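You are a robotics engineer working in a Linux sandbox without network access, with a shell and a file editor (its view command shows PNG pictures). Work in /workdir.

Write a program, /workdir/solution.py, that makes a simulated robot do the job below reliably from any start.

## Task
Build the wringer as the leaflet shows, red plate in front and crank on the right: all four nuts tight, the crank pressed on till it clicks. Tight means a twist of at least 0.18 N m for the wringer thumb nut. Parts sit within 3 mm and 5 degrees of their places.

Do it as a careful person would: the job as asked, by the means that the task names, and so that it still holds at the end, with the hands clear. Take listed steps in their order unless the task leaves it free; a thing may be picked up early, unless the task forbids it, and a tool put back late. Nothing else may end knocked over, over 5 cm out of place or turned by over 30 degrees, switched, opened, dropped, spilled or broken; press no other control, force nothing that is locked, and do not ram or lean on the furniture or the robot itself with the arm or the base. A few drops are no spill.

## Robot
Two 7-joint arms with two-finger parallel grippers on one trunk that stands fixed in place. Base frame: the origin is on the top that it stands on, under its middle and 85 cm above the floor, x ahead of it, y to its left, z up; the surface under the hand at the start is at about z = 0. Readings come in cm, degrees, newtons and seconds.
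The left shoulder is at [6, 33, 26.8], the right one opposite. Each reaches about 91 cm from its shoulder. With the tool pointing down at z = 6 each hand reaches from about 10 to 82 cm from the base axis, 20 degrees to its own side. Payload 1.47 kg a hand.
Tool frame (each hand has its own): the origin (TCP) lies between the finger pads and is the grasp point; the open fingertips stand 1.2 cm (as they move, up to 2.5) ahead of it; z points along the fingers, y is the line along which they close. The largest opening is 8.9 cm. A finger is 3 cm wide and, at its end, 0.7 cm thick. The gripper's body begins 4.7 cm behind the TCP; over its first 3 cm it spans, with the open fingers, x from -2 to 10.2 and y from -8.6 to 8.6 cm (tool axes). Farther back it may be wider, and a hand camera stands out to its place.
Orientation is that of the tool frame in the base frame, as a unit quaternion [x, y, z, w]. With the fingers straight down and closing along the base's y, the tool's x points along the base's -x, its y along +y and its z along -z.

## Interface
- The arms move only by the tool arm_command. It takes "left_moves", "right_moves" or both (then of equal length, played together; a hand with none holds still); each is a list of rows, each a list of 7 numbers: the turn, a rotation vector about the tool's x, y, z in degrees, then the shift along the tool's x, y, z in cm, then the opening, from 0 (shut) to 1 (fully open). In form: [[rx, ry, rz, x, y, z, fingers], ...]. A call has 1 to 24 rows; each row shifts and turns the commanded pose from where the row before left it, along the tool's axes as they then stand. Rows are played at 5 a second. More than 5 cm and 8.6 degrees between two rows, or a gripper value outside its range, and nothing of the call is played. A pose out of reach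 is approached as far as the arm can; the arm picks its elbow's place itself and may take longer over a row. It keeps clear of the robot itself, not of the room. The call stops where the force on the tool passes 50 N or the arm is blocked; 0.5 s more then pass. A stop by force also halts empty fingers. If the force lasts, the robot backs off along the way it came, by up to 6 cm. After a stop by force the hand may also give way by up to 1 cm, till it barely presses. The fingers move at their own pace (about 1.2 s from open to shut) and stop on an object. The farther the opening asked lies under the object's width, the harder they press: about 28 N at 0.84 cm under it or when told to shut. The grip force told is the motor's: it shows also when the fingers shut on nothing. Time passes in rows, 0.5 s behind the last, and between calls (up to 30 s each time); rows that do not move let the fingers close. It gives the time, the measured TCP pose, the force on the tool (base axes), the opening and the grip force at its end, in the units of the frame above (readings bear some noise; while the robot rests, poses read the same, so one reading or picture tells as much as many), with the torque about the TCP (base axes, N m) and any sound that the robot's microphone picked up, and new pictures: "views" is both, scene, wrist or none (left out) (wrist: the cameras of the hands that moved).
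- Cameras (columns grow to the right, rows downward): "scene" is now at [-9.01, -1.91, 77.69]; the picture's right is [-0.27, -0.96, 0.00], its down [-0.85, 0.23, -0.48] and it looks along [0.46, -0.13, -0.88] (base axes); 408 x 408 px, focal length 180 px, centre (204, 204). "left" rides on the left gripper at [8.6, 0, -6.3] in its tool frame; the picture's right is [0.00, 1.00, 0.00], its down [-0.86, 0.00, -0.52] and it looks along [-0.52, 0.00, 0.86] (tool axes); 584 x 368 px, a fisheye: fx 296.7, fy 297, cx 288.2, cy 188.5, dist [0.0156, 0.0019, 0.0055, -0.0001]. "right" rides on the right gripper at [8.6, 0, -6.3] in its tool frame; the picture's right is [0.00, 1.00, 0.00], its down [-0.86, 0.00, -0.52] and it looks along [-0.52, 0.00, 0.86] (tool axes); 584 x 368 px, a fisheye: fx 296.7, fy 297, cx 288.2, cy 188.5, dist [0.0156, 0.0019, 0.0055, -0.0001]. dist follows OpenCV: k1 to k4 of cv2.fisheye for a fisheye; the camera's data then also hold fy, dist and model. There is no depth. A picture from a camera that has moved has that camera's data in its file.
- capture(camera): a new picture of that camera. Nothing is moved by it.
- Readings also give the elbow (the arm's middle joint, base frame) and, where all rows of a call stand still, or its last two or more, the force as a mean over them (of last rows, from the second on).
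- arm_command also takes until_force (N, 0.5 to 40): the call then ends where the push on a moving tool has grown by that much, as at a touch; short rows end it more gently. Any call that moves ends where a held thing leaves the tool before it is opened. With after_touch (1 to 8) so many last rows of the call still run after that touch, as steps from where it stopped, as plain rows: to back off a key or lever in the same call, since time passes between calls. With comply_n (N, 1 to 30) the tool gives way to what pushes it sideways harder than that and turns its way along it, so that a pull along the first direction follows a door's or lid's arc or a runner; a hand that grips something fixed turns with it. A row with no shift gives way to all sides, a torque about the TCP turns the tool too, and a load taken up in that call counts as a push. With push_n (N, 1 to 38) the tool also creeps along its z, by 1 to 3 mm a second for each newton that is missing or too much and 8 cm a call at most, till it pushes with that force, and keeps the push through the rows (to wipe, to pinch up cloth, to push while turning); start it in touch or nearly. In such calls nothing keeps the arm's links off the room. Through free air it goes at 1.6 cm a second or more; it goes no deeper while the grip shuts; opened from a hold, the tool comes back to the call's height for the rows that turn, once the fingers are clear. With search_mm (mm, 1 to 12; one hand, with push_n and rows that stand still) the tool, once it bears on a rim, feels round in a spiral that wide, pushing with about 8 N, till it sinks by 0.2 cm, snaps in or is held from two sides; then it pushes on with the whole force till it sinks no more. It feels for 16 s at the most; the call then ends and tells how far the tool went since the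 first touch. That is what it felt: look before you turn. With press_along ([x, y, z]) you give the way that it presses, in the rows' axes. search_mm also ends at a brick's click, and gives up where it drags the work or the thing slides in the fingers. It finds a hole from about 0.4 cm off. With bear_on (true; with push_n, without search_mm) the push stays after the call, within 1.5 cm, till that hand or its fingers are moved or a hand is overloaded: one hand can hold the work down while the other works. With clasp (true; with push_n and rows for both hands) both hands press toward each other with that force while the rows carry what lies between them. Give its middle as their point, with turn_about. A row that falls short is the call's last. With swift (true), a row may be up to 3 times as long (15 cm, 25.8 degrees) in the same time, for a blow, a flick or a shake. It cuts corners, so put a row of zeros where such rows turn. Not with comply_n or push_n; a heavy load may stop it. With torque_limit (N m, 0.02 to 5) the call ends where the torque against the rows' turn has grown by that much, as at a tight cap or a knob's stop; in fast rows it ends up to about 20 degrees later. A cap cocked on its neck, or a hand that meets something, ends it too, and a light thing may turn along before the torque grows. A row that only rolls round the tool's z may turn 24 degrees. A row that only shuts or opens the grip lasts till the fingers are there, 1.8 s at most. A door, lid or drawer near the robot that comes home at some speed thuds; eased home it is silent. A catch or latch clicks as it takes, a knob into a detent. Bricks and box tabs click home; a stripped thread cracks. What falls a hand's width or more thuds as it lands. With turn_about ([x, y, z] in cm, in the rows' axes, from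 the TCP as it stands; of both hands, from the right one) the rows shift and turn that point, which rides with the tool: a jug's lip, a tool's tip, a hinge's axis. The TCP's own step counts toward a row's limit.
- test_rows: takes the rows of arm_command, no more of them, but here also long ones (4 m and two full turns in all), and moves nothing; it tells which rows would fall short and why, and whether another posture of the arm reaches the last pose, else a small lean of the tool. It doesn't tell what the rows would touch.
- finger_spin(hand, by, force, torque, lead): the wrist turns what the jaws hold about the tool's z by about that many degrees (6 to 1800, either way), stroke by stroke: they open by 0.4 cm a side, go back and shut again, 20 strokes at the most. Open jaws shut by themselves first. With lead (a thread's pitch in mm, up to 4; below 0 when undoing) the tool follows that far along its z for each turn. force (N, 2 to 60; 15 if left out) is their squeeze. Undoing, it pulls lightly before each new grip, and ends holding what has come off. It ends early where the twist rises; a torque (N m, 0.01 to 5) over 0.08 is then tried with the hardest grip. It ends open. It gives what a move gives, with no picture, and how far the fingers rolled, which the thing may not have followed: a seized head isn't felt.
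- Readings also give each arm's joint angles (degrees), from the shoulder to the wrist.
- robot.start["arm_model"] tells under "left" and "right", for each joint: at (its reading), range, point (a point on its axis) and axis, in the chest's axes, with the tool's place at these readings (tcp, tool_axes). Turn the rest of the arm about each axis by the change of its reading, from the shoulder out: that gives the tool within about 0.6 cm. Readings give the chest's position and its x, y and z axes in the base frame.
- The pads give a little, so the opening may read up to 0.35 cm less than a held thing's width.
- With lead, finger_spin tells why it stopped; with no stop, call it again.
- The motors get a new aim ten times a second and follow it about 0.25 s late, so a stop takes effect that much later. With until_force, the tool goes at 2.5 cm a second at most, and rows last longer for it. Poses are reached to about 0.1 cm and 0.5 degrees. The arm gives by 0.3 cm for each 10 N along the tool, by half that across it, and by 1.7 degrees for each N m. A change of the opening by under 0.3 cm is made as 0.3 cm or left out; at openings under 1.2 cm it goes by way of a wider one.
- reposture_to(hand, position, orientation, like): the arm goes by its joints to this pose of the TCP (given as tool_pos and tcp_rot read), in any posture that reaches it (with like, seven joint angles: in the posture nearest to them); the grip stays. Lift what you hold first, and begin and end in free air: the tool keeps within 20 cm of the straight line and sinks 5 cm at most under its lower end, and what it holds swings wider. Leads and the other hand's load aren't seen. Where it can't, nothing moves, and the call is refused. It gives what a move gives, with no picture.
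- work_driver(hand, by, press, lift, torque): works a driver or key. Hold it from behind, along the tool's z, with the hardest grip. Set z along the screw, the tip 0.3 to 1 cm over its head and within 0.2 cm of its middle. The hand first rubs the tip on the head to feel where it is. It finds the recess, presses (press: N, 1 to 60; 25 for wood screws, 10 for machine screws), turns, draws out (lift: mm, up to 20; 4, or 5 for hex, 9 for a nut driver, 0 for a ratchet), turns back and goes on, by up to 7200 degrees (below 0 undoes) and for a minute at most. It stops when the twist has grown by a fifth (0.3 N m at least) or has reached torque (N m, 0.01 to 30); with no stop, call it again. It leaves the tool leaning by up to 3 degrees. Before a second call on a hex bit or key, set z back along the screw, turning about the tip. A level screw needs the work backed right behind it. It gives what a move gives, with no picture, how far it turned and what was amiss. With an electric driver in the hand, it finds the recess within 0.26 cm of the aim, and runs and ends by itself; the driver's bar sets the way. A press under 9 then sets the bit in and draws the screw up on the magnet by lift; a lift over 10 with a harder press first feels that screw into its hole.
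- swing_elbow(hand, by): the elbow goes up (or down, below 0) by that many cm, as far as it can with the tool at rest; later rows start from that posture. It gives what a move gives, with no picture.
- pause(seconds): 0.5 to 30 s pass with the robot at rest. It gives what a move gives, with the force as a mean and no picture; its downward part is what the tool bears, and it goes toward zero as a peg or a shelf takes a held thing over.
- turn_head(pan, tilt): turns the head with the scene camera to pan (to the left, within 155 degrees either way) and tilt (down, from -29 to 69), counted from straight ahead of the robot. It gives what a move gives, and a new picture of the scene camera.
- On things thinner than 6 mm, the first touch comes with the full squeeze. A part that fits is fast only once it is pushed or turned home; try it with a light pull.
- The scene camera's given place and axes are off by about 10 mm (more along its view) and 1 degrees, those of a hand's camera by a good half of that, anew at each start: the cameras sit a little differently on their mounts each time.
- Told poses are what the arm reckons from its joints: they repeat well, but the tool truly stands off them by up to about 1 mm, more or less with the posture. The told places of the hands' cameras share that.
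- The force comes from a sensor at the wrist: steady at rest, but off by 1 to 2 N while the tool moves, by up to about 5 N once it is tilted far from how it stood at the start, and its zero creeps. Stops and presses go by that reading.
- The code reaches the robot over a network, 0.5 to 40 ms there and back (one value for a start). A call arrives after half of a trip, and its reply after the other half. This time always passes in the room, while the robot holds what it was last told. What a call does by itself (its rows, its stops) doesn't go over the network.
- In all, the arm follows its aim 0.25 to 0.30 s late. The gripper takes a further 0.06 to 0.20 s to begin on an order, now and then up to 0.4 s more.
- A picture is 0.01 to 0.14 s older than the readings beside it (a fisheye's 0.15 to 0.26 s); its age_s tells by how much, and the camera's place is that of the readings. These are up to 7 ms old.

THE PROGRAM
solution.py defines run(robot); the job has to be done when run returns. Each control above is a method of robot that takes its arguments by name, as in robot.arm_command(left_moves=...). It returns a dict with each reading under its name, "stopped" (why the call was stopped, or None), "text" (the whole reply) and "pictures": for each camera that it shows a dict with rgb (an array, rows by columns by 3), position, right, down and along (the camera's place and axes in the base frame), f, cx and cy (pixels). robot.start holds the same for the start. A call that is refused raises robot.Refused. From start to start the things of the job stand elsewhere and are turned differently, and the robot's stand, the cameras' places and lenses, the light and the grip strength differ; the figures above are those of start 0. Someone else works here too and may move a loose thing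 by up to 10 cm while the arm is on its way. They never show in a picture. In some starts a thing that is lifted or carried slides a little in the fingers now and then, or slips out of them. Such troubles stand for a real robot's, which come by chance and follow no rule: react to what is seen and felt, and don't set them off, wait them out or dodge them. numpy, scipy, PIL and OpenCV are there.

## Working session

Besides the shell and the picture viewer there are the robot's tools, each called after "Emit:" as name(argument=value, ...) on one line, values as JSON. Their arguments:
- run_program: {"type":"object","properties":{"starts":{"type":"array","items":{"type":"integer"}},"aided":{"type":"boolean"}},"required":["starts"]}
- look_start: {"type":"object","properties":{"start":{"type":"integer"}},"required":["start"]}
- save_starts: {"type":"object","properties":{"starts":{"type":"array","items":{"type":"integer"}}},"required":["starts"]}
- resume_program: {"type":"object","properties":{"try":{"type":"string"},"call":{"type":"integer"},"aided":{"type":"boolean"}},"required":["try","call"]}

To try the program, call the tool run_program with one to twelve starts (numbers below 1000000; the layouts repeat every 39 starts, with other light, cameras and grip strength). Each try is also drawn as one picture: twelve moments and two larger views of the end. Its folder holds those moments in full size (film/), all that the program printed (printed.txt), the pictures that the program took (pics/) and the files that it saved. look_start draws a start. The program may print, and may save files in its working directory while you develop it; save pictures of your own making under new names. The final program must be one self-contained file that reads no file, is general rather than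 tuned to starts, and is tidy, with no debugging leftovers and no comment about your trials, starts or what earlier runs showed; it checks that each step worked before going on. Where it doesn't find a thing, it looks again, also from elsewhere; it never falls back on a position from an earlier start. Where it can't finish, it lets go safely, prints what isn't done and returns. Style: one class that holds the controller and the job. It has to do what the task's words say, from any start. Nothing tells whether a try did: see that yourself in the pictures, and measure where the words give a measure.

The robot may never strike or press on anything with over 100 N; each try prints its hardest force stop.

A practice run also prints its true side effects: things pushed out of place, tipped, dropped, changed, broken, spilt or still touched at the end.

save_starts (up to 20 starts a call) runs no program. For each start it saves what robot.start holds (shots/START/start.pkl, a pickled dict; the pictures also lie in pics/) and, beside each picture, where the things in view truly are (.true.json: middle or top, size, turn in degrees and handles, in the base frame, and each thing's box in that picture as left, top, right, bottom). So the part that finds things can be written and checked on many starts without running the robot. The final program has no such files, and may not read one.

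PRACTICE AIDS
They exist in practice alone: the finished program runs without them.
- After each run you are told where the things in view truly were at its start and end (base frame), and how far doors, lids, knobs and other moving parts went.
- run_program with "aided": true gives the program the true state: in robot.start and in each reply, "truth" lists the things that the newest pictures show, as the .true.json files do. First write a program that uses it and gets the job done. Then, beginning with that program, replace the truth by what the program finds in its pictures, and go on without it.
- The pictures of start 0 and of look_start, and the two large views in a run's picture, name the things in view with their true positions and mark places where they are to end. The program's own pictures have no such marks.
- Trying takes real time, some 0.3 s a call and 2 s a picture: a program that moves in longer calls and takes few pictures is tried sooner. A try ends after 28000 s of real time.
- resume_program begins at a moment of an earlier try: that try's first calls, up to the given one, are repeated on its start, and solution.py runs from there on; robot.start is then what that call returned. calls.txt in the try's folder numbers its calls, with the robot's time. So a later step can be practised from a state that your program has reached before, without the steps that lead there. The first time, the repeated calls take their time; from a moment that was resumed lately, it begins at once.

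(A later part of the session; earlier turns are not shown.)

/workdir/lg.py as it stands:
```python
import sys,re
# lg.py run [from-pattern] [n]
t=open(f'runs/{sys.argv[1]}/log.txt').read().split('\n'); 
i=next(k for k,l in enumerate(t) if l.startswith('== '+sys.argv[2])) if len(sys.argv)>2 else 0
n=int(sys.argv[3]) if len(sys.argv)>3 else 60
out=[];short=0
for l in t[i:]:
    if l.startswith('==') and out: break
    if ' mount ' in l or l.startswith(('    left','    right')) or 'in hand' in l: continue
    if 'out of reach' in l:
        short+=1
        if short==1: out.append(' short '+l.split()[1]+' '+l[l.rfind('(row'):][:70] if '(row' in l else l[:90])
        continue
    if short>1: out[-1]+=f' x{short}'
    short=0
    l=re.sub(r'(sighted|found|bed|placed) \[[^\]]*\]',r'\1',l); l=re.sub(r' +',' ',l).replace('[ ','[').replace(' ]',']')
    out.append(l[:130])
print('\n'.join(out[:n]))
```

```bash
cd /workdir; python lg.py 023_start72 "0 pan" 130 | cut -c1-220
```

```text
== 0 pan [0. 0. 2.08] call 72 t 190.5 real 601
 [72|v22] grip right True 5.6 0 [44.11 -47.77 3.11] 180.08 179.92 0.3 
 [75|v23] found e0.93 h0.00 t1.00 s1.00 [-0.1 0.08 -0.01]
 [81|v23] gripped right 4.4 [-0.02 -0.01 0.06] [1.2 0. 2.8]
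Trying again: the fingers missed the pan.
 [103|v30] sighted e0.86 h0.00 t1.00 s1.00 470.62 [41.27 -45.31 1.47] 0.0
 [103|v30] grip right False 0 0 [41.12 -45.24 4.39] 155.73 152.0 1.0 [0.81 -2.89 0.01]
 [106|v31] found e0.94 h0.00 t1.00 s0.61 [0.03 -0.06 0.]
 [111|v31] pressing [0.06 -0.05 -0.75] [-2. 0. 5.5]
 [112|v31] dragged [0.83 -2.85 -0.01] [-0.8 0. 4.5]
 [122|v34] sighted e0.88 h0.00 t1.00 s1.00 513.75 [41.98 -48.07 1.45] 0.0
 [122|v34] grip right True 5.6 0 [40.99 -48.21 3.07] 8.02 180.0 0.3 
 [126|v35] found e0.91 h0.00 t1.00 s1.00 [-0.02 0.02 0.]
 [131|v35] gripped right 5.6 [0.02 -0.01 0.03] [0.7 0.1 1.3]
 [stop] 134 stopped in row 4 (right hand): the held thing left the tool
Trying again: the pan slipped out of the fingers.
 [145|v40] sighted e0.89 h0.00 t1.00 s1.00 529.42 [42.12 -48.03 1.45] 0.0
 [145|v40] grip right False 0 0 [41.08 -47.56 4.15] 155.73 172.0 1.0 [-2.7 -1.3 0.01]
 [148|v41] found e0.89 h0.00 t1.00 s0.88 [-0.02 -0.02 0.]
 [152|v41] pressing [0.07 -0.02 -0.73] [-0.7 0.6 4.5]
 [153|v41] dragged [-2.67 -1.32 -0.01] [1.7 0.4 3.6]
 [163|v44] sighted e0.88 h0.00 t1.00 s1.00 531.95 [39.39 -49.34 1.45] 0.0
 [163|v44] grip right True 5.6 0 [40.38 -49.2 3.06] 187.92 180.0 0.1 
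 [166|v45] found e0.94 h0.00 t1.00 s1.00 [-0. 0.01 -0.01]
 [174|v45] gripped right 5.6 [-0.03 -0.02 0.06] [0.9 0.4 1.1]
 [stop] 177 stopped in row 12 (right hand): the held thing left the tool
Trying again: the pan slipped out of the fingers.
 [188|v50] sighted e0.79 h0.00 t0.97 s1.00 474.11 [39.68 -37.38 4.27] 23.19
 [188|v50] grip right False 0 0 [39.54 -37.48 7.55] 215.73 152.0 0.6 [5.4 2.61 0.01]
 [194|v50] pressing [0.11 0.03 -0.53] [-0.2 0.3 3.9]
 [195|v50] dragged [5.39 2.67 -0.05] [-0.3 0.1 0.1]
 [216|v56] sighted e0.75 h0.00 t0.95 s1.00 410.7 [39.63 -37.31 4.22] 22.3
 [216|v56] grip right False 0 0 [39.53 -37.18 7.5] 125.73 152.0 0.6 [5.4 2.61 0.01]
 [223|v56] pressing [0.15 0.05 -0.72] [-1.7 0.9 6.1]
 [224|v56] dragged [5.29 2.53 -0.17] [0.2 0.1 -0.2]
 [244|v62] sighted e0.75 h0.00 t0.95 s1.00 408.41 [39.83 -36.56 3.78] 20.31
 [244|v62] grip right False 0 0 [39.81 -36.4 7.02] 95.73 152.0 1.0 [5.4 2.61 0.01]
 [253|v62] pressing [0. -0.02 -0.7] [-1.9 1. 6.]
 [254|v62] dragged [5.4 2.61 -0.22] [-0.5 -0.5 0.1]
 [274|v68] sighted e0.75 h0.00 t0.95 s1.00 406.54 [40.03 -35.95 3.53] 18.79
 [274|v68] grip right False 0 0 [39.36 -35.02 6.51] 125.73 172.0 1.0 [5.78 1.63 0.01]
 [281|v68] pressing [-0.07 0.07 -0.62] [-0.7 0.4 3.2]
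 [282|v68] dragged [5.82 1.55 -0.14] [-0.1 -0.1 -0.2]
 [302|v74] sighted e0.86 h0.00 t0.98 s1.00 483.74 [40.56 -34.2 1.92] 14.98
 [302|v74] grip right False 0 0 [39.42 -34.32 4.79] 185.73 172.0 1.0 [2.7 1.3 0.01]
 [309|v74] pressing [-0.05 -0.02 -0.87] [-2.1 0.8 5.4]
 [310|v74] dragged [2.66 1.29 -0.16] [-0.2 0.2 -0.1]
 [320|v77] sighted e0.85 h0.00 t0.98 s1.00 499.59 [42.06 -33.41 1.72] 13.45
 [320|v77] grip right False 0 0 [41.02 -32.94 4.57] 155.73 172.0 1.0 [2.89 0.81 0.01]
 [328|v77] pressing [0. -0.03 -0.84] [-0.3 -0.3 4.1]
 [329|v77] dragged [2.8 0.8 -0.2] [-0.2 0. 0.5]
 [339|v80] sighted e0.86 h0.00 t1.00 s1.00 444.64 [43.81 -32.89 1.04] 2.38
 [339|v80] grip right False 5.62 -7.92 [44.71 -32.88 2.45] 180.14 172.0 -0.15 
Trying again: the fingers did not get down to the pan.
 [357|v84] sighted e0.80 h0.00 t1.00 s1.00 396.67 [43.83 -32.89 1.03] 0.0
 [357|v84] grip right True 5.6 0 [44.83 -32.88 2.64] 180.18 180.0 -0.15 
 [360|v85] found e0.89 h0.00 t1.00 s1.00 [-0.01 0.03 -0.01]
 [365|v85] gripped right 5.88 [-0.04 -0.21 0.03] [-0.1 -3.6 3.]
 [text] 368 heard: thud, thud
Trying again: the pan slipped out of the fingers.
 [389|v93] sighted e0.52 h0.00 t1.00 s1.00 275.8 [45.38 -11.43 0.84] 0.0
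 [389|v93] grip right True 5.6 0 [45.76 -10.5 2.45] 248.14 180.0 1.0 
 [392|v94] found e0.55 h0.00 t1.00 s1.00 [-0.04 -0.01 0.]
 [400|v94] gripped right 5.6 [-0.03 -0.04 -0.02] [0.1 -0.1 1.4]
 [406|v96] bed e0.37 h0.00 t0.75 s0.62
 [409|v97] bed e0.32 h0.00 t0.30 s0.45
Trying again: the bed was not found.
 [423|v103] above [27.9 -2.1 5.6 110.8 0.5 71.2 -62.1] 1.0 [44.89 -7.05 2.78]
 [428|v103] set down 0 [0.03 0.07 -0.2] [1. -0.4 0.5] [27.7 20. 5.9 128.9 -3.8 31.4 -58.9]
 [442|v106] sighted e0.59 h0.00 t1.00 s1.00 285.61 [44.96 -7.9 0.88] 0.0
 [442|v106] grip left True 5.6 0 [45.06 -8.89 2.5] 95.73 180.0 1.0 
 [445|v107] found e0.54 h0.00 t0.99 s1.00 [0. -0.07 -0.]
 [453|v107] gripped left 5.6 [0.03 -0.04 -0.04] [0.1 -0.2 0.6]
 [459|v109] bed e0.88 h0.00 t0.72 s0.66
 [464|v109] laid [-0.03 0.02 -0.12] [0.2 0. 0.7]
 [469|v110] bed e0.38 h0.00 t0.34 s0.83
 [469|v110] placed e0.32 h0.00 t0.75 s1.00
 [472|v111] bed e0.35 h0.00 t0.00 s0.81
 [472|v111] placed e0.36 h0.00 t0.75 s0.97
 [475|v112] bed e0.41 h0.00 t0.61 s0.80
 [475|v112] placed e0.51 h0.00 t0.99 s0.99
```

```bash
cd /workdir; cat src/a_head.py src/a_init.py
```

```text
"""Builds the table wringer with two arms. Lengths are in cm, angles in degrees, forces in N."""
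from contextlib import suppress
from itertools import product
from types import SimpleNamespace

import cv2
import numpy as np
from scipy.ndimage import gaussian_filter1d, maximum_filter
from scipy.optimize import least_squares
from scipy.spatial import KDTree
from scipy.spatial.transform import Rotation

X, Y, Z = np.eye(3)
HANDS = ("left", "right")
SIDE = {"left": 1, "right": -1}
OTHER = {"left": "right", "right": "left"}


def frame(at=(0, 0, 0), x=0, y=0, z=0):
    """A pose: turned about x, then y, then z, and put at a point."""
    pose = np.eye(4)
    pose[:3, :3] = Rotation.from_euler("xyz", [x, y, z], degrees=True).as_matrix()
    pose[:3, 3] = at
    return pose


def tool_at(at, yaw, lean=0):
    """A tool pose with the fingers down. At yaw 180 the camera is on the far side; a lean lifts it."""
    return frame(at, y=180 + lean, z=yaw)


def inverse(pose):
    return np.linalg.inv(pose)


def shifted(pose, by):
    return frame(by) @ pose


def carried(pose, points):
    return np.asarray(points, float) @ pose[:3, :3].T + pose[:3, 3]


def turn(rotvec):
    return Rotation.from_rotvec(rotvec, degrees=True).as_matrix()


def rotvec_of(pose):
    return Rotation.from_matrix(pose[:3, :3]).as_rotvec(degrees=True)


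def yaw_of(pose):
    """How far a pose's y axis is turned about the vertical, from 0 to 360."""
    return np.degrees(np.arctan2(-pose[0, 1], pose[1, 1])) % 360


def tilt_of(pose):
    return np.degrees(np.arccos(np.clip(pose[2, 2], -1, 1)))


def apart(a, b):
    """The level distance between two poses."""
    return np.linalg.norm(a[:2, 3] - b[:2, 3])


def ramp(value, low, high):
    return np.clip((value - low) / (high - low), 0, 1)


def points_of(name, pose):
    return carried(pose, SHAPES[name].points)


def middle_of(name, pose):
    return carried(pose, SHAPES[name].middle)


def box(at, size, tint=None):
    """A solid of a shape. Only solids with a tint are looked for in pictures."""
    return SimpleNamespace(round=False, pose=frame(at), half=np.array(size) / 2, tint=tint)


def rod(at, radius, length, tint=None, along_y=False, taper=0.0):
    return SimpleNamespace(round=True, pose=frame(at, x=90 * along_y), tint=tint, taper=taper,
                           half=np.array([radius, radius, length / 2]))


def shape(solids, holes=(), bore=0.455, rest=0.0, tilts=(0,)):
    """Solids (the main one first), the holes in their top, the height of their origin in a tray, and the
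    tilts about x at which they may lie after a fall."""
    points = [np.zeros((0, 3))]
    for solid in solids:
        grid = np.stack(np.meshgrid(*[np.linspace(-h, h, 3 + 2 * int(h / 0.7)) for h in solid.half]), -1).reshape(-1, 3)
        if solid.round:
            grid[:, :2] /= np.maximum(1, np.hypot(*grid[:, :2].T) / solid.half[0])[:, None]
        points.append(carried(solid.pose, grid))
    return SimpleNamespace(solids=solids, holes=np.reshape(holes, (-1, 3)), bore=bore, rest=rest, tilts=tilts,
                           points=np.concatenate(points), middle=solids[0].pose[:3, 3] if solids else None)


def roller(tint, drive):
    solids = [rod((0, 0, 0), 1.89, 18.7, tint, True), rod((0, 0, 0), 0.86, 20.72, "metal", True),
              rod((0, -drive / 2, 0), 0.47, 25.55 + drive, "metal", True)]
    collar = [rod((0, -13.65, 0), 0.77, 0.5, "metal", True)]
    return shape(solids + collar * (drive > 0), rest=2.11)


# Every part is described as it sits in the finished wringer: x to the back, y to the left, z up.
POST_X, POST_Y, POST_TOP = 2.6, 11.5, 15.6
POSTS = [(x, y) for x in (-POST_X, POST_X) for y in (-POST_Y, POST_Y)]
SHAPES = {
    "bed": shape([box((0, 0, 1.03), (10.94, 26.94, 1.86), "green"), box((-4.45, 0, 2), (1.42, 11.05, 0.08), "red")]
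                 + [rod((x, y, 7.95), 0.4, 11.9) for x, y in POSTS]
                 + [rod((x, y, 14.7), 0.4, 1.56, "metal") for x, y in POSTS]
                 + [rod((x, y, 15.62), 0.3, 0.02, "metal") for x, y in POSTS]),
    "pan": shape([box((0, 0, 1.1), (5.62, 18.02, 0.1), "white"), box((0, 0, 1.1), (5.2, 17.56, 0.1), "white"),
                  box((0, 0, 0.5), (5.3, 17.7, 1.0))]),
    "block": shape([box((0, 0, 1.96), (7.55, 1.97, 3.92), "copper")], [(-2.6, 0, 3.92), (2.6, 0, 3.92)],
                   tilts=(0, 30, 60, 90)),
    "black roller": roller("black", 0),
    "cream roller": roller("cream", 2.7),
    "plate": shape([box((0, 0, 0.5), (7.55, 2, 1), "steel")], [(-2.6, 0, 1), (2.6, 0, 1)], tilts=(0, 30, 60, 90)),
    "spring": shape([rod((0, 0, 1.15), 0.79, 1.97, "blue")], [(0, 0, 2.14)], 0.47, tilts=(0, 45, 90)),
    "bridge": shape([box((0, 0, 0.38), (2.75, 21, 0.76), "green"), box((0, 0, 1.5), (1.35, 8.9, 1.76), "green")]
                    + [box((0, y, 0.4), (7.55, 2.15, 0.8), "green") for y in (-POST_Y, POST_Y)],
                    [(x, y, 0.8) for x, y in POSTS]),
    "nut": shape([rod((0, 0, 0.99), 1.3, 0.83, "brass"), rod((0, 0, 0.3), 0.7, 0.6, "metal")], [(0, 0, 1.41)], 0.38,
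                 tilts=(0, 45, 90, 135, 180)),
    "crank": shape([rod((0, -1.03, 0), 1.05, 2.06, "green", True), box((-3, -0.38, 0), (4.4, 0.76, 1.22), "green"),
                    rod((-5.9, -0.38, 0), 1.0, 0.76, "green", True),
                    rod((-5.9, -2.87, 0), 0.88, 4.2, "red", True, 0.2)], rest=1.12, tilts=(0, -45, -90, -135, 180)),
    "stub": shape([rod((0, 0.25, 0), 0.77, 0.5, "metal", True), rod((0, -0.68, 0), 0.48, 1.36, "metal", True),
                   rod((0, -1.55, 0), 0.38, 0.1, "metal", True), rod((0, 1, 0), 0.44, 1, None, True)]),
    "tray": shape([box((0, 0, 0.05), (33.75, 27.15, 0.1), "steel")]
                  + [box((x, 0, 0.6), (0.25, 26, 1.2), "steel") for x in (-16.87, 16.87)]
                  + [box((0, y, 0.6), (32.6, 0.25, 1.2), "steel") for y in (-13.57, 13.57)]),
    "hole": shape([], [(0, 0, 0)]),
    "nut hole": shape([], [(0, 0, 0)], 0.38),
}
TRAY_FLOOR = 0.4
SCATTER = np.r_[np.zeros((1, 6)), np.random.default_rng(0).normal(size=(2999, 6))]

WIDEST = 8.88
CAMERA = frame((8.6, 0, -6.3), x=-31.1, z=90)
SAFE_HEIGHT = 24.0
SURVEY = [(180, 10, 31), (135, 0, 28), (90, 0, 28), (90, 22, 23), (180, -15, 28), (180, 15, 23),
          (225, 0, 26), (270, 15, 24), (270, 0, 29)]
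NEAREST, FARTHEST, ARM_FOOT = 8.0, 62.0, 7.0
SHOULDERS = {"left": np.array([6.0, 33.0, 26.8]), "right": np.array([6.0, -33.0, 26.8])}
WRIST, REACH = np.array([0, 0, -24.7]), (17.5, 68.0)
HOME = {"left": [37.0, 46.0, 32.0], "right": [33.0, -60.0, 32.0]}
HOME_JOINTS = [0, -32, 0, 135, 0, 66, 0]
LEANING_JOINTS = [5, 10, 0, 115, 80, 60, -130]


def holding(width, tip, along=0.0):
    """How a part is held for building: its width there, and where the fingertips are on it."""
    return SimpleNamespace(width=width, tip=tip, along=along)


def opened(width):
    """The opening with which the fingers go round a width."""
    return min(width + 1.2, max(8.5, width + 0.7), WIDEST)


def grip_on(pose, tool, width, detour, builds=False, lean=0, drag=None):
    """A way to handle a part that lies at a pose: to build with it, to set it down elsewhere with the hand
    at a lean, or to drag it by a shift. The detour tells how much work is left after that."""
    return SimpleNamespace(pose=pose, tool=tool, width=width, gap=opened(width) if drag is None else 0,
                           detour=detour, builds=builds, lean=lean, drag=drag)


HOLDS = {
    "pan": holding(5.6, 0.55, 1.0),
    "block": holding(7.6, 2.5),
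    "black roller": holding(3.78, -1.3, 1.5),
    "cream roller": holding(3.78, -1.3, 1.5),
    "plate": holding(7.6, 0.25),
    "spring": holding(1.65, 0.6),
    "bridge": holding(2.8, 0.2, 3.0),
    "nut": holding(2.6, 0.6),
    "crank": holding(2.17, -0.65, 2.7),
}
LONG_PARTS = ("pan", "black roller", "cream roller", "bridge")
ROUND_PARTS = ("spring", "nut")
HOLED_PARTS = ("block", "plate", "nut")
CROSSWISE = [POSTS[i] for i in (0, 3, 1, 2)]
STEPS = ([("pan", (0, 0, 2.08))]
         + [("block", (0, y, 2.05)) for y in (POST_Y, -POST_Y)] + [("black roller", (0, 0, 5.45))]
         + [("block", (0, y, 5.98)) for y in (POST_Y, -POST_Y)] + [("cream roller", (0, 0, 9.37))]
         + [("plate", (0, y, 9.9)) for y in (POST_Y, -POST_Y)]
         + [("spring", (x, y, 10.9)) for x, y in POSTS] + [("bridge", (0, 0, 13.1))]
         + [("nut", (x, y, 13.88)) for x, y in CROSSWISE] + [("crank", (0, -13.9, 9.33))])
POST_STEP, THREAD_START = 13.8, 14.7
LOWEST_HELD_BLOCK = 7.0
PITCH_MM, TWIST, NUT_YAW = 1.25, 0.28, 225
LEAST_SPIN = 1500
STUB_LENGTH = 1.6
OPEN_SPACE = (13.5, 12.0, 10.5)
EASEL_FOOT, EASEL_WIDTH, EASEL_SLOPE = 54.8, 44, 0.36
STEEPEST_LEAN = 70
DRAG_PRESS = 7
NUDGES = [np.zeros(3)] + [turn(angle * Z) @ X for angle in (90, 270, 30, 210, 150, 330)]


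class WringerBuilder:
    """The controller and the job. A step that goes wrong raises RuntimeError and is tried again."""

    def __init__(self, robot):
        self.robot = robot
        self.troubles = (RuntimeError, robot.Refused)
        self.readings = dict(robot.start)
        self.opening = {hand: min(1.0, self.gap(hand) / WIDEST) for hand in HANDS}
        self.mount = {hand: np.zeros(7) for hand in HANDS}
        self.balance = {}
        self.bed = None
        self.trays = []
        self.loose = []
        self.built = []
        self.grip = None
        self.held = None
        self.spent_grips = []
        self.last_seen = None
```

```bash
cd /workdir; cat src/b_vision.py
```

```text
    # ---------------------------------------------------------------- pictures

    def make_view(self, hand, picture, tool, gap):
        view = SimpleNamespace(
            hand=hand, told=tool @ CAMERA, tool=tool, fingers=self.finger_solids(tool, gap), tints={},
            focal=np.array([picture["f"], picture["fy"]]), centre=np.array([picture["cx"], picture["cy"]]),
            lens=np.array(picture["dist"]), raw=np.asarray(picture["rgb"], np.float32))
        if hand not in self.balance:
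            self.balance[hand] = self.grey_balance(view.raw)
        gains, view.wood = self.balance[hand]
        view.image = view.raw * gains
        view.size = np.array(view.raw.shape[1::-1])
        self.mount_view(view, self.mount[hand])
        return view

    @staticmethod
    def mount_view(view, mount):
        """Corrects the told camera pose by a turn and a shift on its mount and a lift."""
        view.axes = view.told[:3, :3] @ turn(mount[:3])
        view.eye = carried(view.told, mount[3:6]) + mount[6] * Z

    @staticmethod
    def grey_balance(image):
        """Channel gains that make the trays grey, and how red the table's wood then is."""
        rgb = cv2.blur(image, (7, 7)).reshape(-1, 3) + 5
        rgb = rgb[(rgb.min(1) > 50) & (rgb.max(1) < 240)]
        chroma = np.log(rgb[:, :2] / rgb[:, 1:])

        def commonest(values):
            counts, us, vs = np.histogram2d(*values.T, bins=80, range=[[-0.8, 0.8]] * 2)
            i, j = np.unravel_index(cv2.GaussianBlur(counts, (0, 0), 1).argmax(), counts.shape)
            return np.array([us[i], vs[j]]) + 0.01

        first = commonest(chroma)
        second = commonest(chroma[(np.abs(chroma - first).sum(1) > 0.3) & (chroma[:, 0] > -0.2)])
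        grey, wood = sorted((first, second), key=sum)
        gains = np.exp([-grey[0], 0, grey[1]])
        return (gains / gains.mean()).astype(np.float32), np.clip(wood[0] - grey[0], 0.15, 0.3)

    @staticmethod
    def project(view, points):
        q = (np.asarray(points, float) - view.eye) @ view.axes
        off = np.hypot(q[..., 0], q[..., 1]) + 1e-12
        angle = np.arctan2(off, q[..., 2])
        bent = angle * np.polyval([*view.lens[::-1], 1], angle ** 2)
        return q[..., :2] * (bent / off)[..., None] * view.focal + view.centre

    @staticmethod
    def in_picture(view, pixels, margin=3):
        return ((pixels >= margin) & (pixels <= view.size - 1 - margin)).all(-1)

    @staticmethod
    def sample(image, pixels):
        pixels = pixels.astype(np.float32)
        return cv2.remap(image, pixels[..., 0], pixels[..., 1], cv2.INTER_LINEAR, borderMode=cv2.BORDER_REPLICATE)

    @staticmethod
    def tint_map(view, tint):
        """How much each pixel looks like a material, from 0 to 1."""
        if tint not in view.tints:
            rgb = cv2.GaussianBlur(view.image, (0, 0), 1.0) + 5
            a, b = np.log(rgb[..., 0] / rgb[..., 1]), np.log(rgb[..., 1] / rgb[..., 2])
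            level = rgb.mean(2)
            light = np.log(level / np.median(level[view.size[1] // 4:, view.size[0] // 4:-view.size[0] // 4]))
            dull = ramp(np.abs(a) + np.abs(b), 0.4, 0.25)
            glare = ramp(view.raw.max(2), 235, 252)
            view.tints[tint] = {
                "green": lambda: ramp(a, -0.08, -0.2) * ramp(b, -0.1, 0.02),
                "blue": lambda: ramp(b, -0.15, -0.3),
                "red": lambda: ramp(a - b, 0.15, 0.35) * ramp(a, 0.25, 0.4),
                "copper": lambda: (np.maximum(ramp(a / view.wood, 1.2, 1.45), glare) * ramp(b - 0.5 * a, 0.05, 0.2)
                                   * ramp(b - 2 * a, 0.35, 0.15)),
                "brass": lambda: np.maximum(ramp(b - 1.7 * a, 0.08, 0.2) * ramp(a, -0.12, -0.04), glare),
                "steel": lambda: np.maximum(dull, glare),
                "black": lambda: dull * ramp(light, -0.1, -0.5),
                "white": lambda: dull * ramp(light, 0.1, 0.35),
                "cream": lambda: dull * ramp(light, 0.1, 0.35),
            }[tint]().astype(np.float32)
        return view.tints[tint]

    # ---------------------------------------------------------------- shapes in pictures

    @staticmethod
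    def tip_reach(gap):
        """How far the fingertips stand ahead of the TCP at this opening."""
        return 2.53 - 0.024 * (gap - 1.7) ** 2

    def finger_solids(self, tool, gap):
        tip = self.tip_reach(gap)
        pieces = ((3.0, 0.7, 0.0, 1.2), (3.0, 1.4, 1.2, 3.6), (2.8, 2.6, 3.6, 4.8), (2.0, 4.2, 4.8, 8.0))
        return [(tool, box((0, side * (gap + thick) / 2, tip - (near + far) / 2), (width, thick, far - near)))
                for side in (-1, 1) for width, thick, near, far in pieces]

    @staticmethod
    def solids_of(things):
        return [(thing.pose, solid) for thing in things for solid in SHAPES[thing.name].solids]

    @staticmethod
    def hidden(eye, points, solids, grow):
        """Which of the points lie behind or within the solids, each grown by a margin. Each point may have
        an eye of its own."""
        out = np.zeros(len(points), bool)
        for pose, solid in solids:
            local = inverse(pose @ solid.pose)
            start, half = carried(local, eye), np.maximum(solid.half + grow, 1e-3)
            way = carried(local, points) - start
            way[np.abs(way) < 1e-9] = 1e-9
            ends = np.stack([(-half - start) / way, (half - start) / way])
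            enter, leave = ends.min(0), ends.max(0)
            if solid.round:
                square = (way[:, :2] ** 2).sum(1)
                middle = -(way * start)[:, :2].sum(1) / square
                room = middle ** 2 - ((start[..., :2] ** 2).sum(-1) - half[0] ** 2) / square
                chord = np.where(room > 0, np.sqrt(np.abs(room)), -1e9)
                enter[:, 0], leave[:, 0] = middle - chord, middle + chord
            out |= np.maximum(enter.max(1), 0) < np.minimum(leave.min(1), 1)
        return out

    @staticmethod
    def outline(name, eye, step):
        """Points along a shape's edges as seen from the eye (its own frame), their directions, and
        a label: the number of the solid, or -1 on a hole's rim."""
        points, tangents, labels = [], [], []

        def line(pose, a, b, label):
            count = max(2, int(np.linalg.norm(b - a) / step))
            points.append(carried(pose, a + np.outer((np.arange(count) + 0.5) / count, b - a)))
            tangents.append(np.tile(pose[:3, :3] @ (b - a) / np.linalg.norm(b - a), (count, 1)))
            labels.append(np.full(count, label))

        def ring(pose, height, radius, label):
            angle = np.linspace(0, 2 * np.pi, max(16, int(7 * radius / step)), endpoint=False)
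            spokes = np.outer(np.cos(angle), X) + np.outer(np.sin(angle), Y)
            points.append(carried(pose, radius * spokes + height * Z))
            tangents.append(np.cross(Z, spokes) @ pose[:3, :3].T)
            labels.append(np.full(len(angle), label))

        part = SHAPES[name]
        for label, solid in enumerate(part.solids):
            half = solid.half
            if solid.tint and solid.round:
                seen_from = carried(inverse(solid.pose), eye)
                graze = np.arccos(min(1, half[0] / np.hypot(*seen_from[:2])))
                low, high = half[0] - solid.taper, half[0] + solid.taper
                for angle in np.arctan2(seen_from[1], seen_from[0]) + np.array([-graze, graze]):
                    spoke = np.cos(angle) * X + np.sin(angle) * Y
                    line(solid.pose, low * spoke - half[2] * Z, high * spoke + half[2] * Z, label)
                ring(solid.pose, -half[2], low, label)
                ring(solid.pose, half[2], high, label)
            elif solid.tint:
                for axis in np.flatnonzero(half > 0.2):
                    for u, v in ((-1, -1), (-1, 1), (1, -1), (1, 1)):
                        corner = half * np.roll([1, u, v], axis)
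                        line(solid.pose, corner * np.roll([-1, 1, 1], axis), corner, label)
        for hole in part.holes:
            ring(frame(hole), 0, part.bore, -1)
            if part.solids:
                ring(frame(hole * [1, 1, 0], x=180), 0, part.bore, -1)
        return np.concatenate(points), np.concatenate(tangents), np.concatenate(labels)

    def trace(self, view, name, pose, nearby, around):
        """The part of a shape's outline that a picture shows, and how it moves across itself when the
        pose changes to each of the nearby ones."""
        eye = carried(inverse(pose), view.eye)
        local, tangents, labels = self.outline(name, eye, 3.5 * np.linalg.norm(eye) / view.focal[0])
        points = carried(pose, local)
        facing = ~self.hidden(view.eye, points, [(pose, solid) for solid in SHAPES[name].solids], -0.03)
        keep = facing & self.in_picture(view, self.project(view, points))
        keep &= ~self.hidden(view.eye, points, view.fingers, 0.12)
        keep &= ~self.hidden(view.eye, points, self.solids_of(around), -0.03)
        local, tangents, labels, pixels = local[keep], tangents[keep], labels[keep], self.project(view, points[keep])
        along = self.project(view, carried(pose, local + 0.01 * tangents)) - pixels
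        along /= np.linalg.norm(along, axis=1, keepdims=True) + 1e-12
        slopes = [((self.project(view, carried(other, local)) - pixels) * along[:, ::-1]) @ [-1, 1] for other in nearby]
        return SimpleNamespace(view=view, pixels=pixels, along=along, is_hole=labels < 0, slopes=np.transpose(slopes),
                               groups=2 * labels + (np.abs(tangents[:, 1]) > 0.9), share=keep.sum() / max(1, facing.sum()))

    def edge_profiles(self, trace, reach):
        """The contrast across each outline point, at half-pixel offsets. Changes of hue count more
        than changes of light, and a hole's rim has to be dark inside."""
        offsets, along = np.arange(-reach - 3, reach + 3.1, 0.5), trace.along[:, None]
        grid = trace.pixels[:, None] + offsets[:, None] * along[..., ::-1] * [-1, 1]
        colours = sum(self.sample(trace.view.image, grid + s * along) for s in (-1.1, 0, 1.1)) / 3
        slope = gaussian_filter1d(colours, 1.6, axis=1, order=1) * 2
        base = gaussian_filter1d(colours, 3, axis=1) + 10
        base /= np.linalg.norm(base, axis=2, keepdims=True)
        light = (slope * base).sum(2)
        hue = (slope ** 2).sum(2) - light ** 2
        contrast = np.where(trace.is_hole[:, None], np.maximum(light, 0), np.sqrt(light ** 2 + 4 * np.abs(hue)))
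        contrast /= np.linalg.norm(colours, axis=2).mean(1, keepdims=True) + 40
        left, middle, right = contrast[:, 4:-6], contrast[:, 5:-5], contrast[:, 6:-4]
        peak = (middle >= left) & (middle > right)
        where = offsets[5:-5] + 0.25 * (right - left) / np.maximum(2 * middle - left - right, 1e-9) * peak
        return where, middle * peak

    def fit(self, views, name, start, spread, around=(), axes=np.eye(3), pivot=None):
        """Moves a shape from a start pose till its outline lies on the pictures' edges. The spread
        tells how far it may shift along and turn about the given axes."""
        pivot = start[:3, 3] if pivot is None else pivot
        spread = np.array(spread, float)

        def moved(change):
            pose = start.copy()
            spin = turn(axes @ change[3:])
            pose[:3, :3] = spin @ start[:3, :3]
            pose[:3, 3] = pivot + spin @ (start[:3, 3] - pivot) + axes @ change[:3]
            return pose

        change = np.zeros(6)
        found = SimpleNamespace(name=name, pose=start, change=change, edges=0.0, evidence=0.0, holes=0.0, tint=0.0, seen=0.0)
        for scatter in (1.0, 0.5, 0, 0):
            nearby = [moved(change + 0.01 * unit) for unit in np.eye(6)]
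            traces = [self.trace(view, name, moved(change), nearby, around) for view in views]
            traces = [trace for trace in traces if len(trace.pixels) >= 8]
            if not traces:
                return found
            slopes = np.concatenate([trace.slopes for trace in traces]) / 0.01
            is_hole = np.concatenate([trace.is_hole for trace in traces])
            trials = SCATTER[:1 + int(scatter * 2999)] * spread * scatter
            offsets = trials @ slopes.T
            reach = min(np.ceil(np.percentile(np.abs(offsets[:300]), 98)), 25) + 3
            where, strength = map(np.concatenate, zip(*[self.edge_profiles(trace, reach) for trace in traces]))
            rows, worth = np.arange(len(slopes)), np.where(is_hole, 4, 1)
            support = gaussian_filter1d(np.sqrt(ramp(strength, 0.012, 0.15)), 2.5, axis=1, mode="constant") * 6
            columns = np.clip(np.round(2 * offsets).astype(int) + where.shape[1] // 2, 0, where.shape[1] - 1)
            step = trials[(support[rows, columns] @ worth - (((change + trials) / spread) ** 2).sum(1)).argmax()]
            for trust in (1.6, 1.1, 0.8, 0.6, 0.6):
                miss = where - (slopes @ step)[:, None]
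                best = (np.sqrt(strength) * np.exp(-0.25 * (miss / trust) ** 2)).argmax(1)
                miss, sharp = miss[rows, best], strength[rows, best]
                weight = ramp(sharp, 0.01, 0.06) * worth / (1 + (miss / trust) ** 2) ** 2
                normal = slopes.T @ (slopes * weight[:, None]) + np.diag(spread ** -2)
                step = step + np.linalg.solve(normal, slopes.T @ (weight * miss) - (change + step) / spread ** 2)
            change = change + step
        met = (np.abs(miss) < 1.2) * ramp(sharp, 0.012, 0.03)
        groups = np.concatenate([trace.groups for trace in traces])
        found.pose, found.change = moved(change), change
        found.seen = sum(trace.share for trace in traces) / len(views)
        found.edges = np.average(met, weights=(groups[:, None] == groups).sum(1) ** -0.6)
        found.evidence = ((np.abs(miss) < 1.0) * ramp(sharp, 0.02, 0.07) - 0.35).sum()
        found.holes = met[is_hole].mean() if is_hole.any() else 0.0
        found.tint = self.tint_share(views, name, found.pose, around)
        return found

    def tint_share(self, views, name, pose, around):
        """The share of a shape's pictures that has the colour it should have (of its worst colour)."""
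        spots = np.stack(np.meshgrid(*[np.linspace(-0.65, 0.65, 4)] * 3), -1).reshape(-1, 3)
        values = {}
        for view, solid in product(views, SHAPES[name].solids):
            if solid.tint not in (None, "metal"):
                points = carried(pose @ solid.pose, spots * solid.half)
                pixels = self.project(view, points)
                keep = self.in_picture(view, pixels)
                keep &= ~self.hidden(view.eye, points, view.fingers + self.solids_of(around), 0.05)
                if keep.sum() > 5:
                    seen = self.sample(self.tint_map(view, solid.tint), pixels[keep][None])[0]
                    values.setdefault(solid.tint, []).extend(seen)
        return min((np.mean(v) for v in values.values()), default=0.0)
```

```bash
cd /workdir; cat src/c_search.py src/d_motion.py
```

```text
    # ---------------------------------------------------------------- finding things

    def flat_map(self, view, image, centre, height, span, step):
        """A picture laid out flat at a height around a centre, where it is seen, and its points."""
        ticks = np.arange(-span, span + step / 2, step)
        points = np.stack(np.broadcast_arrays(centre[0] + ticks[:, None], centre[1] + ticks, height), -1)
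        pixels = self.project(view, points)
        return self.sample(image, pixels), self.in_picture(view, pixels), points

    def dark_spots(self, view, centre, height, span):
        """The points at a height that are darker than all around them, as a hole is."""
        light, seen, points = self.flat_map(view, np.log(view.image.max(2) + 10), centre, height, span, 0.1)
        light = cv2.GaussianBlur(light, (0, 0), 1.2)
        rim = np.zeros((17, 17), np.uint8)
        cv2.circle(rim, (8, 8), 7, 1)
        depth = (cv2.erode(light, rim) - light) * seen
        peaks = (depth > 0.12) & (depth == maximum_filter(depth, 11))
        return points[peaks][np.argsort(-depth[peaks])][:60]

    def guess_by_holes(self, view, name, centre, span):
        holes = SHAPES[name].holes
        spots = self.dark_spots(view, centre, TRAY_FLOOR + holes[0, 2], span + 3) - holes[0, 2] * Z
        if len(holes) == 1:
            return [frame(spot) for spot in spots]
        return [frame((a + b) / 2, z=np.degrees(np.arctan2(b[1] - a[1], b[0] - a[0])))
                for i, a in enumerate(spots) for b in spots[:i] if abs(np.linalg.norm(a - b) - 2 * POST_X) < 0.45]

    def guess_by_colour(self, view, name, centre, span, around, floor=TRAY_FLOOR, tilt=0):
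        """The poses at which a shape's plan matches the colours of the picture best."""
        part, step = SHAPES[name], 0.3
        lying = frame(x=tilt) @ frame(-part.middle)
        lying[2, 3] = floor + (-points_of(name, frame(x=tilt))[:, 2].min() if tilt else part.rest)
        solids = [s for s in part.solids if s.tint not in (None, "metal")]
        size = int((np.abs(points_of(name, lying)[:, :2]).max() + 3) / step)
        ticks = np.arange(-size, size + 1) * step
        plan = np.stack(np.broadcast_arrays(ticks[:, None], ticks, -1.0), -1).reshape(-1, 3)
        layers = []
        for tint in sorted({s.tint for s in solids}):
            inner, outer = (self.hidden(1e4 * Z, plan, [(lying, s) for s in solids if s.tint == tint], grow)
                            .reshape(len(ticks), -1).astype(np.float32) for grow in (0, 1.2))
            colour, seen, points = self.flat_map(view, self.tint_map(view, tint), centre, middle_of(name, lying)[2],
                                                 span + size * step, step)
            seen &= colour > 0.1
            seen[seen] = ~self.hidden(view.eye, points[seen], view.fingers + self.solids_of(around), 0.15)
            if name == "plate":
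                seen[seen] = ~self.hidden(-1e4 * Z, points[seen], self.solids_of(self.trays), 0.6)
            layers.append((colour * seen, inner / inner.sum() - 0.6 * (outer - inner) / (outer - inner).sum()))
        yaws = np.zeros(1) if name in ROUND_PARTS else np.arange(0, 360, 5.0)
        scores = np.array([np.mean([cv2.matchTemplate(colour.astype(np.float32), cv2.warpAffine(
            kernel, cv2.getRotationMatrix2D((size, size), yaw, 1), kernel.shape), cv2.TM_CCORR)
            for colour, kernel in layers], 0) for yaw in yaws])
        best = scores.max(0)
        peaks = np.argwhere((best > 0.25) & (best == maximum_filter(best, 7)))
        return [frame(points[i + size, j + size] * [1, 1, 0], z=yaws[scores[:, i, j].argmax()]) @ lying
                for i, j in sorted(peaks, key=lambda p: -best[tuple(p)])[:8]]

    def floor_under(self, view, name, pose):
        """The height of what a thing lies on: the grey of a tray around it, or the table's wood."""
        if name == "bed":
            return 0.0
        points = points_of(name, pose)
        outward = points[:, :2] - points[:, :2].mean(0)
        outward /= np.linalg.norm(outward, axis=1, keepdims=True) + 1e-9
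        ring = np.c_[points[:, :2] + 1.2 * outward, np.zeros(len(points))]
        open_floor = ~self.hidden(view.eye, ring, [(pose, s) for s in SHAPES[name].solids] + view.fingers, 0.3)
        colour = self.sample(view.image, self.project(view, ring)[None])[0][open_floor] + 5
        wood = np.log(colour[:, 0] / colour[:, 2]) > 0.3
        return 0.0 if wood.sum() > 0.7 * len(wood) else TRAY_FLOOR

    def fit_standing(self, view, name, guess, spread, around=()):
        found = self.fit([view], name, guess, [spread, spread, 0.01, 0.1, 0.1, 2], around)
        if found.edges < 0.3:
            return found
        return self.fit([view], name, found.pose, [0.25, 0.25, 0.01, 0.1, 0.1, 2], around)

    @staticmethod
    def convincing(found, seen=0.7, edges=0.64):
        holes = found.holes > 0.5 or found.name not in HOLED_PARTS
        tint = found.tint > 0.4 or found.tint > 0.1 and found.edges > 0.85
        return found.seen >= seen and found.edges > edges and tint and holes

    def search(self, view, name, centre, span, around=()):
        """All things of a kind that stand upright within a span of the centre, the clearest first."""
        if name in HOLED_PARTS:
            guesses, spread = self.guess_by_holes(view, name, centre, span), 0.15
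        else:
            guesses, spread = self.guess_by_colour(view, name, centre, span, around), 0.3 if name == "spring" else 0.8
        if name == "cream roller":
            guesses += [pose @ frame(z=180) for pose in guesses]
        fits = []
        for pose in guesses:
            if NEAREST < pose[0, 3] < FARTHEST and self.tint_share([view], name, pose, around) > 0.1:
                pose[2, 3] = self.floor_under(view, name, pose) + SHAPES[name].rest
                fits.append(self.fit_standing(view, name, pose, spread, around))
        things = []
        for found in sorted(filter(self.convincing, fits), key=lambda f: -f.edges):
            if all(apart(found.pose, other.pose) > 1.5 for other in things):
                things.append(found)
        return things

    def on_table(self, point):
        """Whether a point is over the free table, and not at the easel or at the foot of an arm."""
        at_easel = point[0] > EASEL_FOOT and abs(point[1] - self.bed.pose[1, 3]) < EASEL_WIDTH / 2
        at_foot = any(np.linalg.norm((point - shoulder)[:2]) < ARM_FOOT for shoulder in SHOULDERS.values())
        return bool(NEAREST < point[0] < FARTHEST and not at_easel and not at_foot)

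    def has_room(self, found, around):
        """Whether a part could be where it was found: over the table and not within other things."""
        points, solids = points_of(found.name, found.pose), self.solids_of(t for t in around if t.name != "pan")
        sunk = self.hidden(points + 0.01 * Z, points, solids, -0.3).mean()
        return self.on_table(middle_of(found.name, found.pose)) and sunk < 0.08

    def likely_poses(self, views, name, centre, span, around):
        """For each thing that has a part's colour and size and is not among those around, a few rough poses."""
        poses = [found.pose for view in views for found in self.search(view, name, centre, span, around)]
        tilts = (0, -90) if len(SHAPES[name].tilts) > 1 and name not in ROUND_PARTS else (0,)
        rough = [pose for view, floor, tilt in product(views, (0.2, 2.0), tilts)
                 for pose in self.guess_by_colour(view, name, centre, span, around, floor, tilt)]
        shares = np.array([self.tint_share(views, name, pose, around) for pose in rough])
        groups = []
        for pose in poses + [rough[i] for i in np.argsort(-shares) if shares[i] > 0.5]:
            middle = middle_of(name, pose)
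            group = next((g for g in groups if np.linalg.norm((middle - middle_of(name, g[0]))[:2]) < 2.5), None)
            if not group:
                groups += [[pose]] * self.on_table(middle)
            elif len(group) < 5 and all(np.linalg.norm(middle - middle_of(name, other)) > 0.35 for other in group):
                group.append(pose)
        return groups

    def notch_evidence(self, views, pose):
        """How clearly the pictures show a block's notch where this pose has it: as a break in its even faces."""
        total = 0.0
        for view, (y, z, outward) in product(views, ((0, 3.92, Z), (1, 3.55, Y), (-1, 3.55, -Y))):
            points = carried(pose, [(x, y, z) for x in np.linspace(-1.2, 1.2, 17)])
            pixels, ray = self.project(view, points), view.eye - points[8]
            if self.in_picture(view, pixels).all():
                unevenness = np.log(self.sample(view.image, pixels[None])[0] + 10).std(0).mean()
                total += ramp(ray @ pose[:3, :3] @ outward / np.linalg.norm(ray), 0.3, 0.7) * (unevenness - 0.12)
        return total

    def identify(self, views, name, rough_poses, around):
        """Fits a part to the pictures at its rough poses, whichever way up it lies there."""
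        part, sway = SHAPES[name], 4 if name in LONG_PARTS else 8

        def fit(start, scale, tilting=1.0):
            spread = scale * np.array([0.3, 0.3, 0.5, sway * tilting, sway * tilting, sway])
            return self.fit(views, name, start, spread, around, pivot=middle_of(name, start))

        def lying(pose, tilt=0, yaw=0):
            heading = np.degrees(np.arctan2(pose[1, 0], pose[0, 0]))
            return frame(middle_of(name, pose), x=tilt, z=heading + yaw) @ frame(-part.middle)

        def merit(found):
            return found.evidence * ramp(found.tint, 0.0, 0.7)

        fits = sorted((fit(lying(rough, tilt, yaw), 1) for rough, tilt in product(rough_poses, part.tilts)
                       for yaw in range(0, 360, 30 if name in ROUND_PARTS and tilt % 180 else 180)), key=merit)
        best = max((fit(found.pose, scale) for found in fits[-5:] for scale in (1, 0.4)), key=merit)
        over = best.pose @ frame(2 * part.middle, x=180)
        if name == "block" and self.notch_evidence(views, over) > self.notch_evidence(views, best.pose):
            best.pose = over
        if name in ("plate", "spring") and tilt_of(best.pose) > 90:
            best.pose = over
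        if tilt_of(best.pose) < 40:
            level = fit(fit(lying(best.pose), 1, 0.001).pose, 0.4, 0.001)
            return level if merit(level) > 0.9 * merit(best) else best
        return best

    # ---------------------------------------------------------------- moving

    def tool(self, hand):
        pose = frame(self.readings[f"{hand}_tool_pos"])
        pose[:3, :3] = Rotation.from_quat(self.readings[f"{hand}_tcp_rot"]).as_matrix()
        return pose

    def gap(self, hand):
        return self.readings[f"{hand}_finger_gap"]

    def force(self, hand):
        return np.array(self.readings[f"{hand}_force"])

    def note(self, reply):
        """Takes in a reply, and notices when the held part is gone."""
        self.readings.update({"heard": None, **reply})
        held = self.held
        if held and (self.gap(held.hand) < held.width - 0.5 or "left the tool" in (reply["stopped"] or "")):
            self.last_seen, self.held = self.tool(held.hand) @ held.pose, None
            raise RuntimeError(f"the {held.name} slipped out of the fingers")
        return reply

    def play(self, hand, steps, **options):
        """Plays turns and shifts in the tool's axes. Tells whether they ran to their end."""
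        rows = [[*map(float, step), self.opening[hand]] for step in steps]
        for first in range(0, len(rows), 24):
            if self.note(self.robot.arm_command(**{f"{hand}_moves": rows[first:first + 24]}, **options))["stopped"]:
                return False
        return True

    @staticmethod
    def wrist_roll(hand, pose):
        """About how far the last joint is from the middle of its range at a pose, and the arm's heading."""
        reach = pose[:3, 3] - SHOULDERS[hand]
        heading = np.degrees(np.arctan2(reach[1], reach[0]))
        return (yaw_of(pose) - heading) % 360 - 180, heading

    @staticmethod
    def strain(hand, pose):
        """By how much the wrist would be too near to the shoulder or too far from it, at a pose or over it."""
        wrists = [carried(shifted(pose, lift * Z), WRIST) for lift in (0, max(0, SAFE_HEIGHT - pose[2, 3]))]
        away = np.linalg.norm(wrists - SHOULDERS[hand], axis=1)
        return max(0, REACH[0] - away.min(), away.max() - REACH[1])

    def steps_along(self, hand, poses, stride):
        """Short steps through the poses. The tool turns about the vertical the way that the wrist allows."""
        path = [poses[0]]
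        for a, b in zip(poses, poses[1:]):
            swing = sum(self.wrist_roll(hand, b)) - sum(self.wrist_roll(hand, a))
            swing -= 360 * np.sign(swing) * (abs(swing) > 335)
            lean = rotvec_of(inverse(a) @ frame(z=-swing) @ b)
            count = int(max(np.linalg.norm(b[:3, 3] - a[:3, 3]) / stride, (abs(swing) + np.linalg.norm(lean)) / 8)) + 1
            for share in np.arange(1, count + 1) / count:
                pose = frame(a[:3, 3] + share * (b[:3, 3] - a[:3, 3]), z=share * swing)
                pose[:3, :3] = pose[:3, :3] @ a[:3, :3] @ turn(share * lean)
                path.append(pose)
        return [np.r_[rotvec_of(step), step[:3, 3]] for step in (inverse(a) @ b for a, b in zip(path, path[1:]))]

    def glide(self, hand, *goals, stride=3.5, **options):
        return self.play(hand, self.steps_along(hand, [self.tool(hand), *goals], stride), **options)

    def shift(self, hand, by, stride=3.5, **options):
        return self.glide(hand, shifted(self.tool(hand), by), stride=stride, **options)

    def sink(self, hand, height, stride, limit):
        """Goes straight down to a height, or till it is pushed back with the limit."""
        return self.shift(hand, (height - self.tool(hand)[2, 3]) * Z, stride, until_force=limit)

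    def rise(self, hand, height=SAFE_HEIGHT):
        if self.tool(hand)[2, 3] < height - 0.5:
            self.shift(hand, (height - self.tool(hand)[2, 3]) * Z)

    def settle(self, hand, goal, tolerance=0.05):
        """Trims the pose till it reads as the goal."""
        for _ in range(4):
            error = inverse(self.tool(hand)) @ goal
            if np.linalg.norm(error[:3, 3]) < tolerance and np.linalg.norm(rotvec_of(error)) < 7 * tolerance:
                break
            if not self.glide(hand, goal, stride=0.4, until_force=5):
                break

    def approach(self, hand, goal, tolerance=0.05):
        """Goes gently to a pose that should be free."""
        if not self.glide(hand, goal, stride=0.5, until_force=7):
            raise RuntimeError(f"the {hand} hand met something on its way")
        self.settle(hand, goal, tolerance)
        error = inverse(self.tool(hand)) @ goal
        if np.linalg.norm(error[:3, 3]) > 1 or np.linalg.norm(rotvec_of(error)) > 4:
            raise RuntimeError(f"the {hand} hand could not reach its goal")

    def travel(self, hand, goal):
        """Goes to a pose by way of a height that clears the posts, with the other arm out of the way.
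        An arm with a twisted wrist goes home first."""
        other, joints = OTHER[hand], self.readings[f"{hand}_joint angles"]
        if apart(self.tool(other), goal) < 35 or self.tool(other)[1, 3] * SIDE[other] < 25:
            self.go_home(other)
        if abs(joints[4]) > 55 or joints[5] < 15:
            self.go_home(hand)
        here = self.tool(hand)
        height = max(SAFE_HEIGHT, min(here[2, 3], goal[2, 3]))
        ways = [shifted(pose, max(0, height - pose[2, 3]) * Z) for pose in (here, goal)]
        if not self.glide(hand, *ways):
            raise RuntimeError(f"the {hand} arm was stopped")
        if goal[2, 3] < height:
            self.approach(hand, goal, 0.3)

    def reposture(self, hand, goal, joints):
        """Goes through free air to a pose, into the posture that is nearest to the joint angles."""
        try:
            self.note(self.robot.reposture_to(hand=hand, position=goal[:3, 3].tolist(), like=joints,
                                              orientation=Rotation.from_matrix(goal[:3, :3]).as_quat().tolist()))
        except self.robot.Refused:
            self.say("refused", None, hand, goal[:3, 3])
            self.glide(hand, goal)

    def go_home(self, hand):
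        """Takes an arm to its own side, into a posture with the elbow up."""
        if apart(self.tool(hand), frame(HOME[hand])) > 1 or self.tool(hand)[2, 3] < SAFE_HEIGHT:
            self.rise(hand, SAFE_HEIGHT + 6)
            self.reposture(hand, tool_at(HOME[hand], 180), HOME_JOINTS)

    def set_fingers(self, hand, width):
        self.opening[hand] = float(np.clip(width / WIDEST, 0, 1))
        self.play(hand, [np.zeros(6)])

    def see(self, hand):
        self.play(hand, np.zeros((2, 6)), views="wrist")
        return self.make_view(hand, self.readings["pictures"][hand], self.tool(hand), self.gap(hand))

    @staticmethod
    def viewpoint(point, distance, yaw, lean):
        """The tool's pose for a picture that has a point a little clear of its middle, away from the fingers."""
        return tool_at(point, yaw, lean) @ frame(-CAMERA[:3, 3] - distance * turn(-26 * Y) @ Z)

    def look_at(self, hand, point, distance, yaw, lean):
        self.travel(hand, self.viewpoint(point, distance, yaw, lean))
        return self.see(hand)

    # ---------------------------------------------------------------- taking stock

    def holes_in(self, view, centre):
        """The holes of the small parts around a centre: their places, pixels and true heights."""
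        holes = []
        for name, kind in (("block", "hole"), ("plate", "hole"), ("nut", "nut hole")):
            for thing in self.search(view, name, centre, 22):
                for hole in SHAPES[name].holes:
                    found = self.fit([view], kind, thing.pose @ frame(hole), [0.1, 0.1, 0.001, 0.01, 0.01, 0.01])
                    if found.holes > 0.65:
                        place = found.pose[:3, 3]
                        holes.append((place, self.project(view, place), TRAY_FLOOR + hole[2]))
        return holes

    def adjust_mount(self, hand, sightings, places, heights):
        """Finds the camera's true mount and the holes' places that agree best with all sightings."""
        def misses(unknown):
            points = unknown[7:].reshape(-1, 3)
            out = [unknown[:7] / [3, 3, 3, 3, 3, 3, 0.2], (points[:, 2] - heights) / 0.05]
            for view, numbers, pixels in sightings:
                self.mount_view(view, unknown[:7])
                out.append((self.project(view, points[numbers]) - pixels).ravel())
            return np.concatenate(out)

        unknown = np.r_[self.mount[hand], np.ravel(places)]
        for scale in (4.0, 0.6):
            unknown = least_squares(misses, unknown, loss="cauchy", f_scale=scale, max_nfev=40).x
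        self.mount[hand] = unknown[:7]
        return list(unknown[7:].reshape(-1, 3)), np.median(np.abs(misses(unknown)[7 + len(places):]))

    def small_parts(self, hand):
        """The middle of the parts with holes on a hand's side."""
        for x, y in product((36, 28, 44), (30, 55, 10)):
            centre = np.array([x, y * SIDE[hand], 1.0])
            view = self.look_at(hand, centre, 31, 180, 10)
            places = [found.pose[:3, 3] for name in HOLED_PARTS for found in self.search(view, name, centre, 18)]
            if len(places) >= 3:
                return np.mean(places, 0)
        raise RuntimeError(f"no small parts were found on the {hand}")

    def calibrate(self, hand):
        """Looks at the parts on a hand's side from several ways to learn how its camera really sits."""
        centre = self.small_parts(hand) - [1, 3 * SIDE[hand], 0]
        sightings, places, heights = [], [], []
        for yaw, lean, distance in SURVEY:
            view = self.look_at(hand, (*centre[:2], 1), distance, yaw, lean)
            numbers, pixels = [], []
            for place, pixel, height in self.holes_in(view, centre):
                away = [np.linalg.norm(place - p) + 10 * abs(height - h) for p, h in zip(places, heights)]
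                if min(away, default=np.inf) > 2.4:
                    away.append(0)
                    places.append(place)
                    heights.append(height)
                numbers.append(np.argmin(away))
                pixels.append(pixel)
            if numbers:
                sightings.append((view, np.array(numbers), np.array(pixels)))
                places, miss = self.adjust_mount(hand, sightings, places, heights)
                self.say("mount", None, hand, len(numbers), self.mount[hand], miss)
        return [view for view, _, _ in sightings]

    def take_stock(self, views, name, most):
        """The things of a kind that the pictures agree on best."""
        groups = []
        for view in views:
            centre = view.eye - view.axes[:, 2] * view.eye[2] / view.axes[2, 2]
            for found in self.search(view, name, centre, 26):
                group = next((g for g in groups if apart(g[0].pose, found.pose) < 0.8), None)
                group.append(found) if group else groups.append([found])
        groups.sort(key=lambda group: -sum(found.edges - 0.6 for found in group))
        return [max(group, key=lambda found: found.edges) for group in groups[:most] if len(group) > 1]

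    def find_tray(self, hand, views):
        """Looks for the rim of the tray around the parts on a hand's side."""
        points = [points_of(thing.name, thing.pose) for thing in self.loose
                  if self.hand_for(thing.pose) == hand and thing.pose[2, 3] > SHAPES[thing.name].rest + 0.2]
        if points:
            points = np.concatenate(points) * [1, 1, 0]
            starts = [frame((points.min(0) + points.max(0)) / 2 + (x, y, 0)) for x, y in product((-2, 0, 2), repeat=2)]
            fits = [self.fit_standing(view, "tray", start, 0.8, self.loose) for view in views[::4] for start in starts]
            best = max(fits, key=lambda found: found.evidence)
            self.trays += [best] * bool(best.edges > 0.6)

    def survey(self):
        for hand in HANDS:
            self.go_home(hand)
        views = {hand: self.calibrate(hand) for hand in HANDS}
        for name in HOLDS:
            self.loose += self.take_stock(views["left"] + views["right"], name, sum(part == name for part, _ in STEPS))
        self.find_bed("right")
        for hand in HANDS:
            self.find_tray(hand, views[hand])

    def find_bed(self, hand):
        views = []
        for x, y, yaw in ((34, -10, 180), (34, -10, 110), (30, 0, 250), (30, -20, 180), (40, -10, 180)):
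            views.append(self.look_at(hand, (x, y, 2), 33, yaw, 15))
            for self.bed in self.take_stock(views[-2:], "bed", 1) if len(views) > 1 else ():
                return
        raise RuntimeError("the bed was not found")
```

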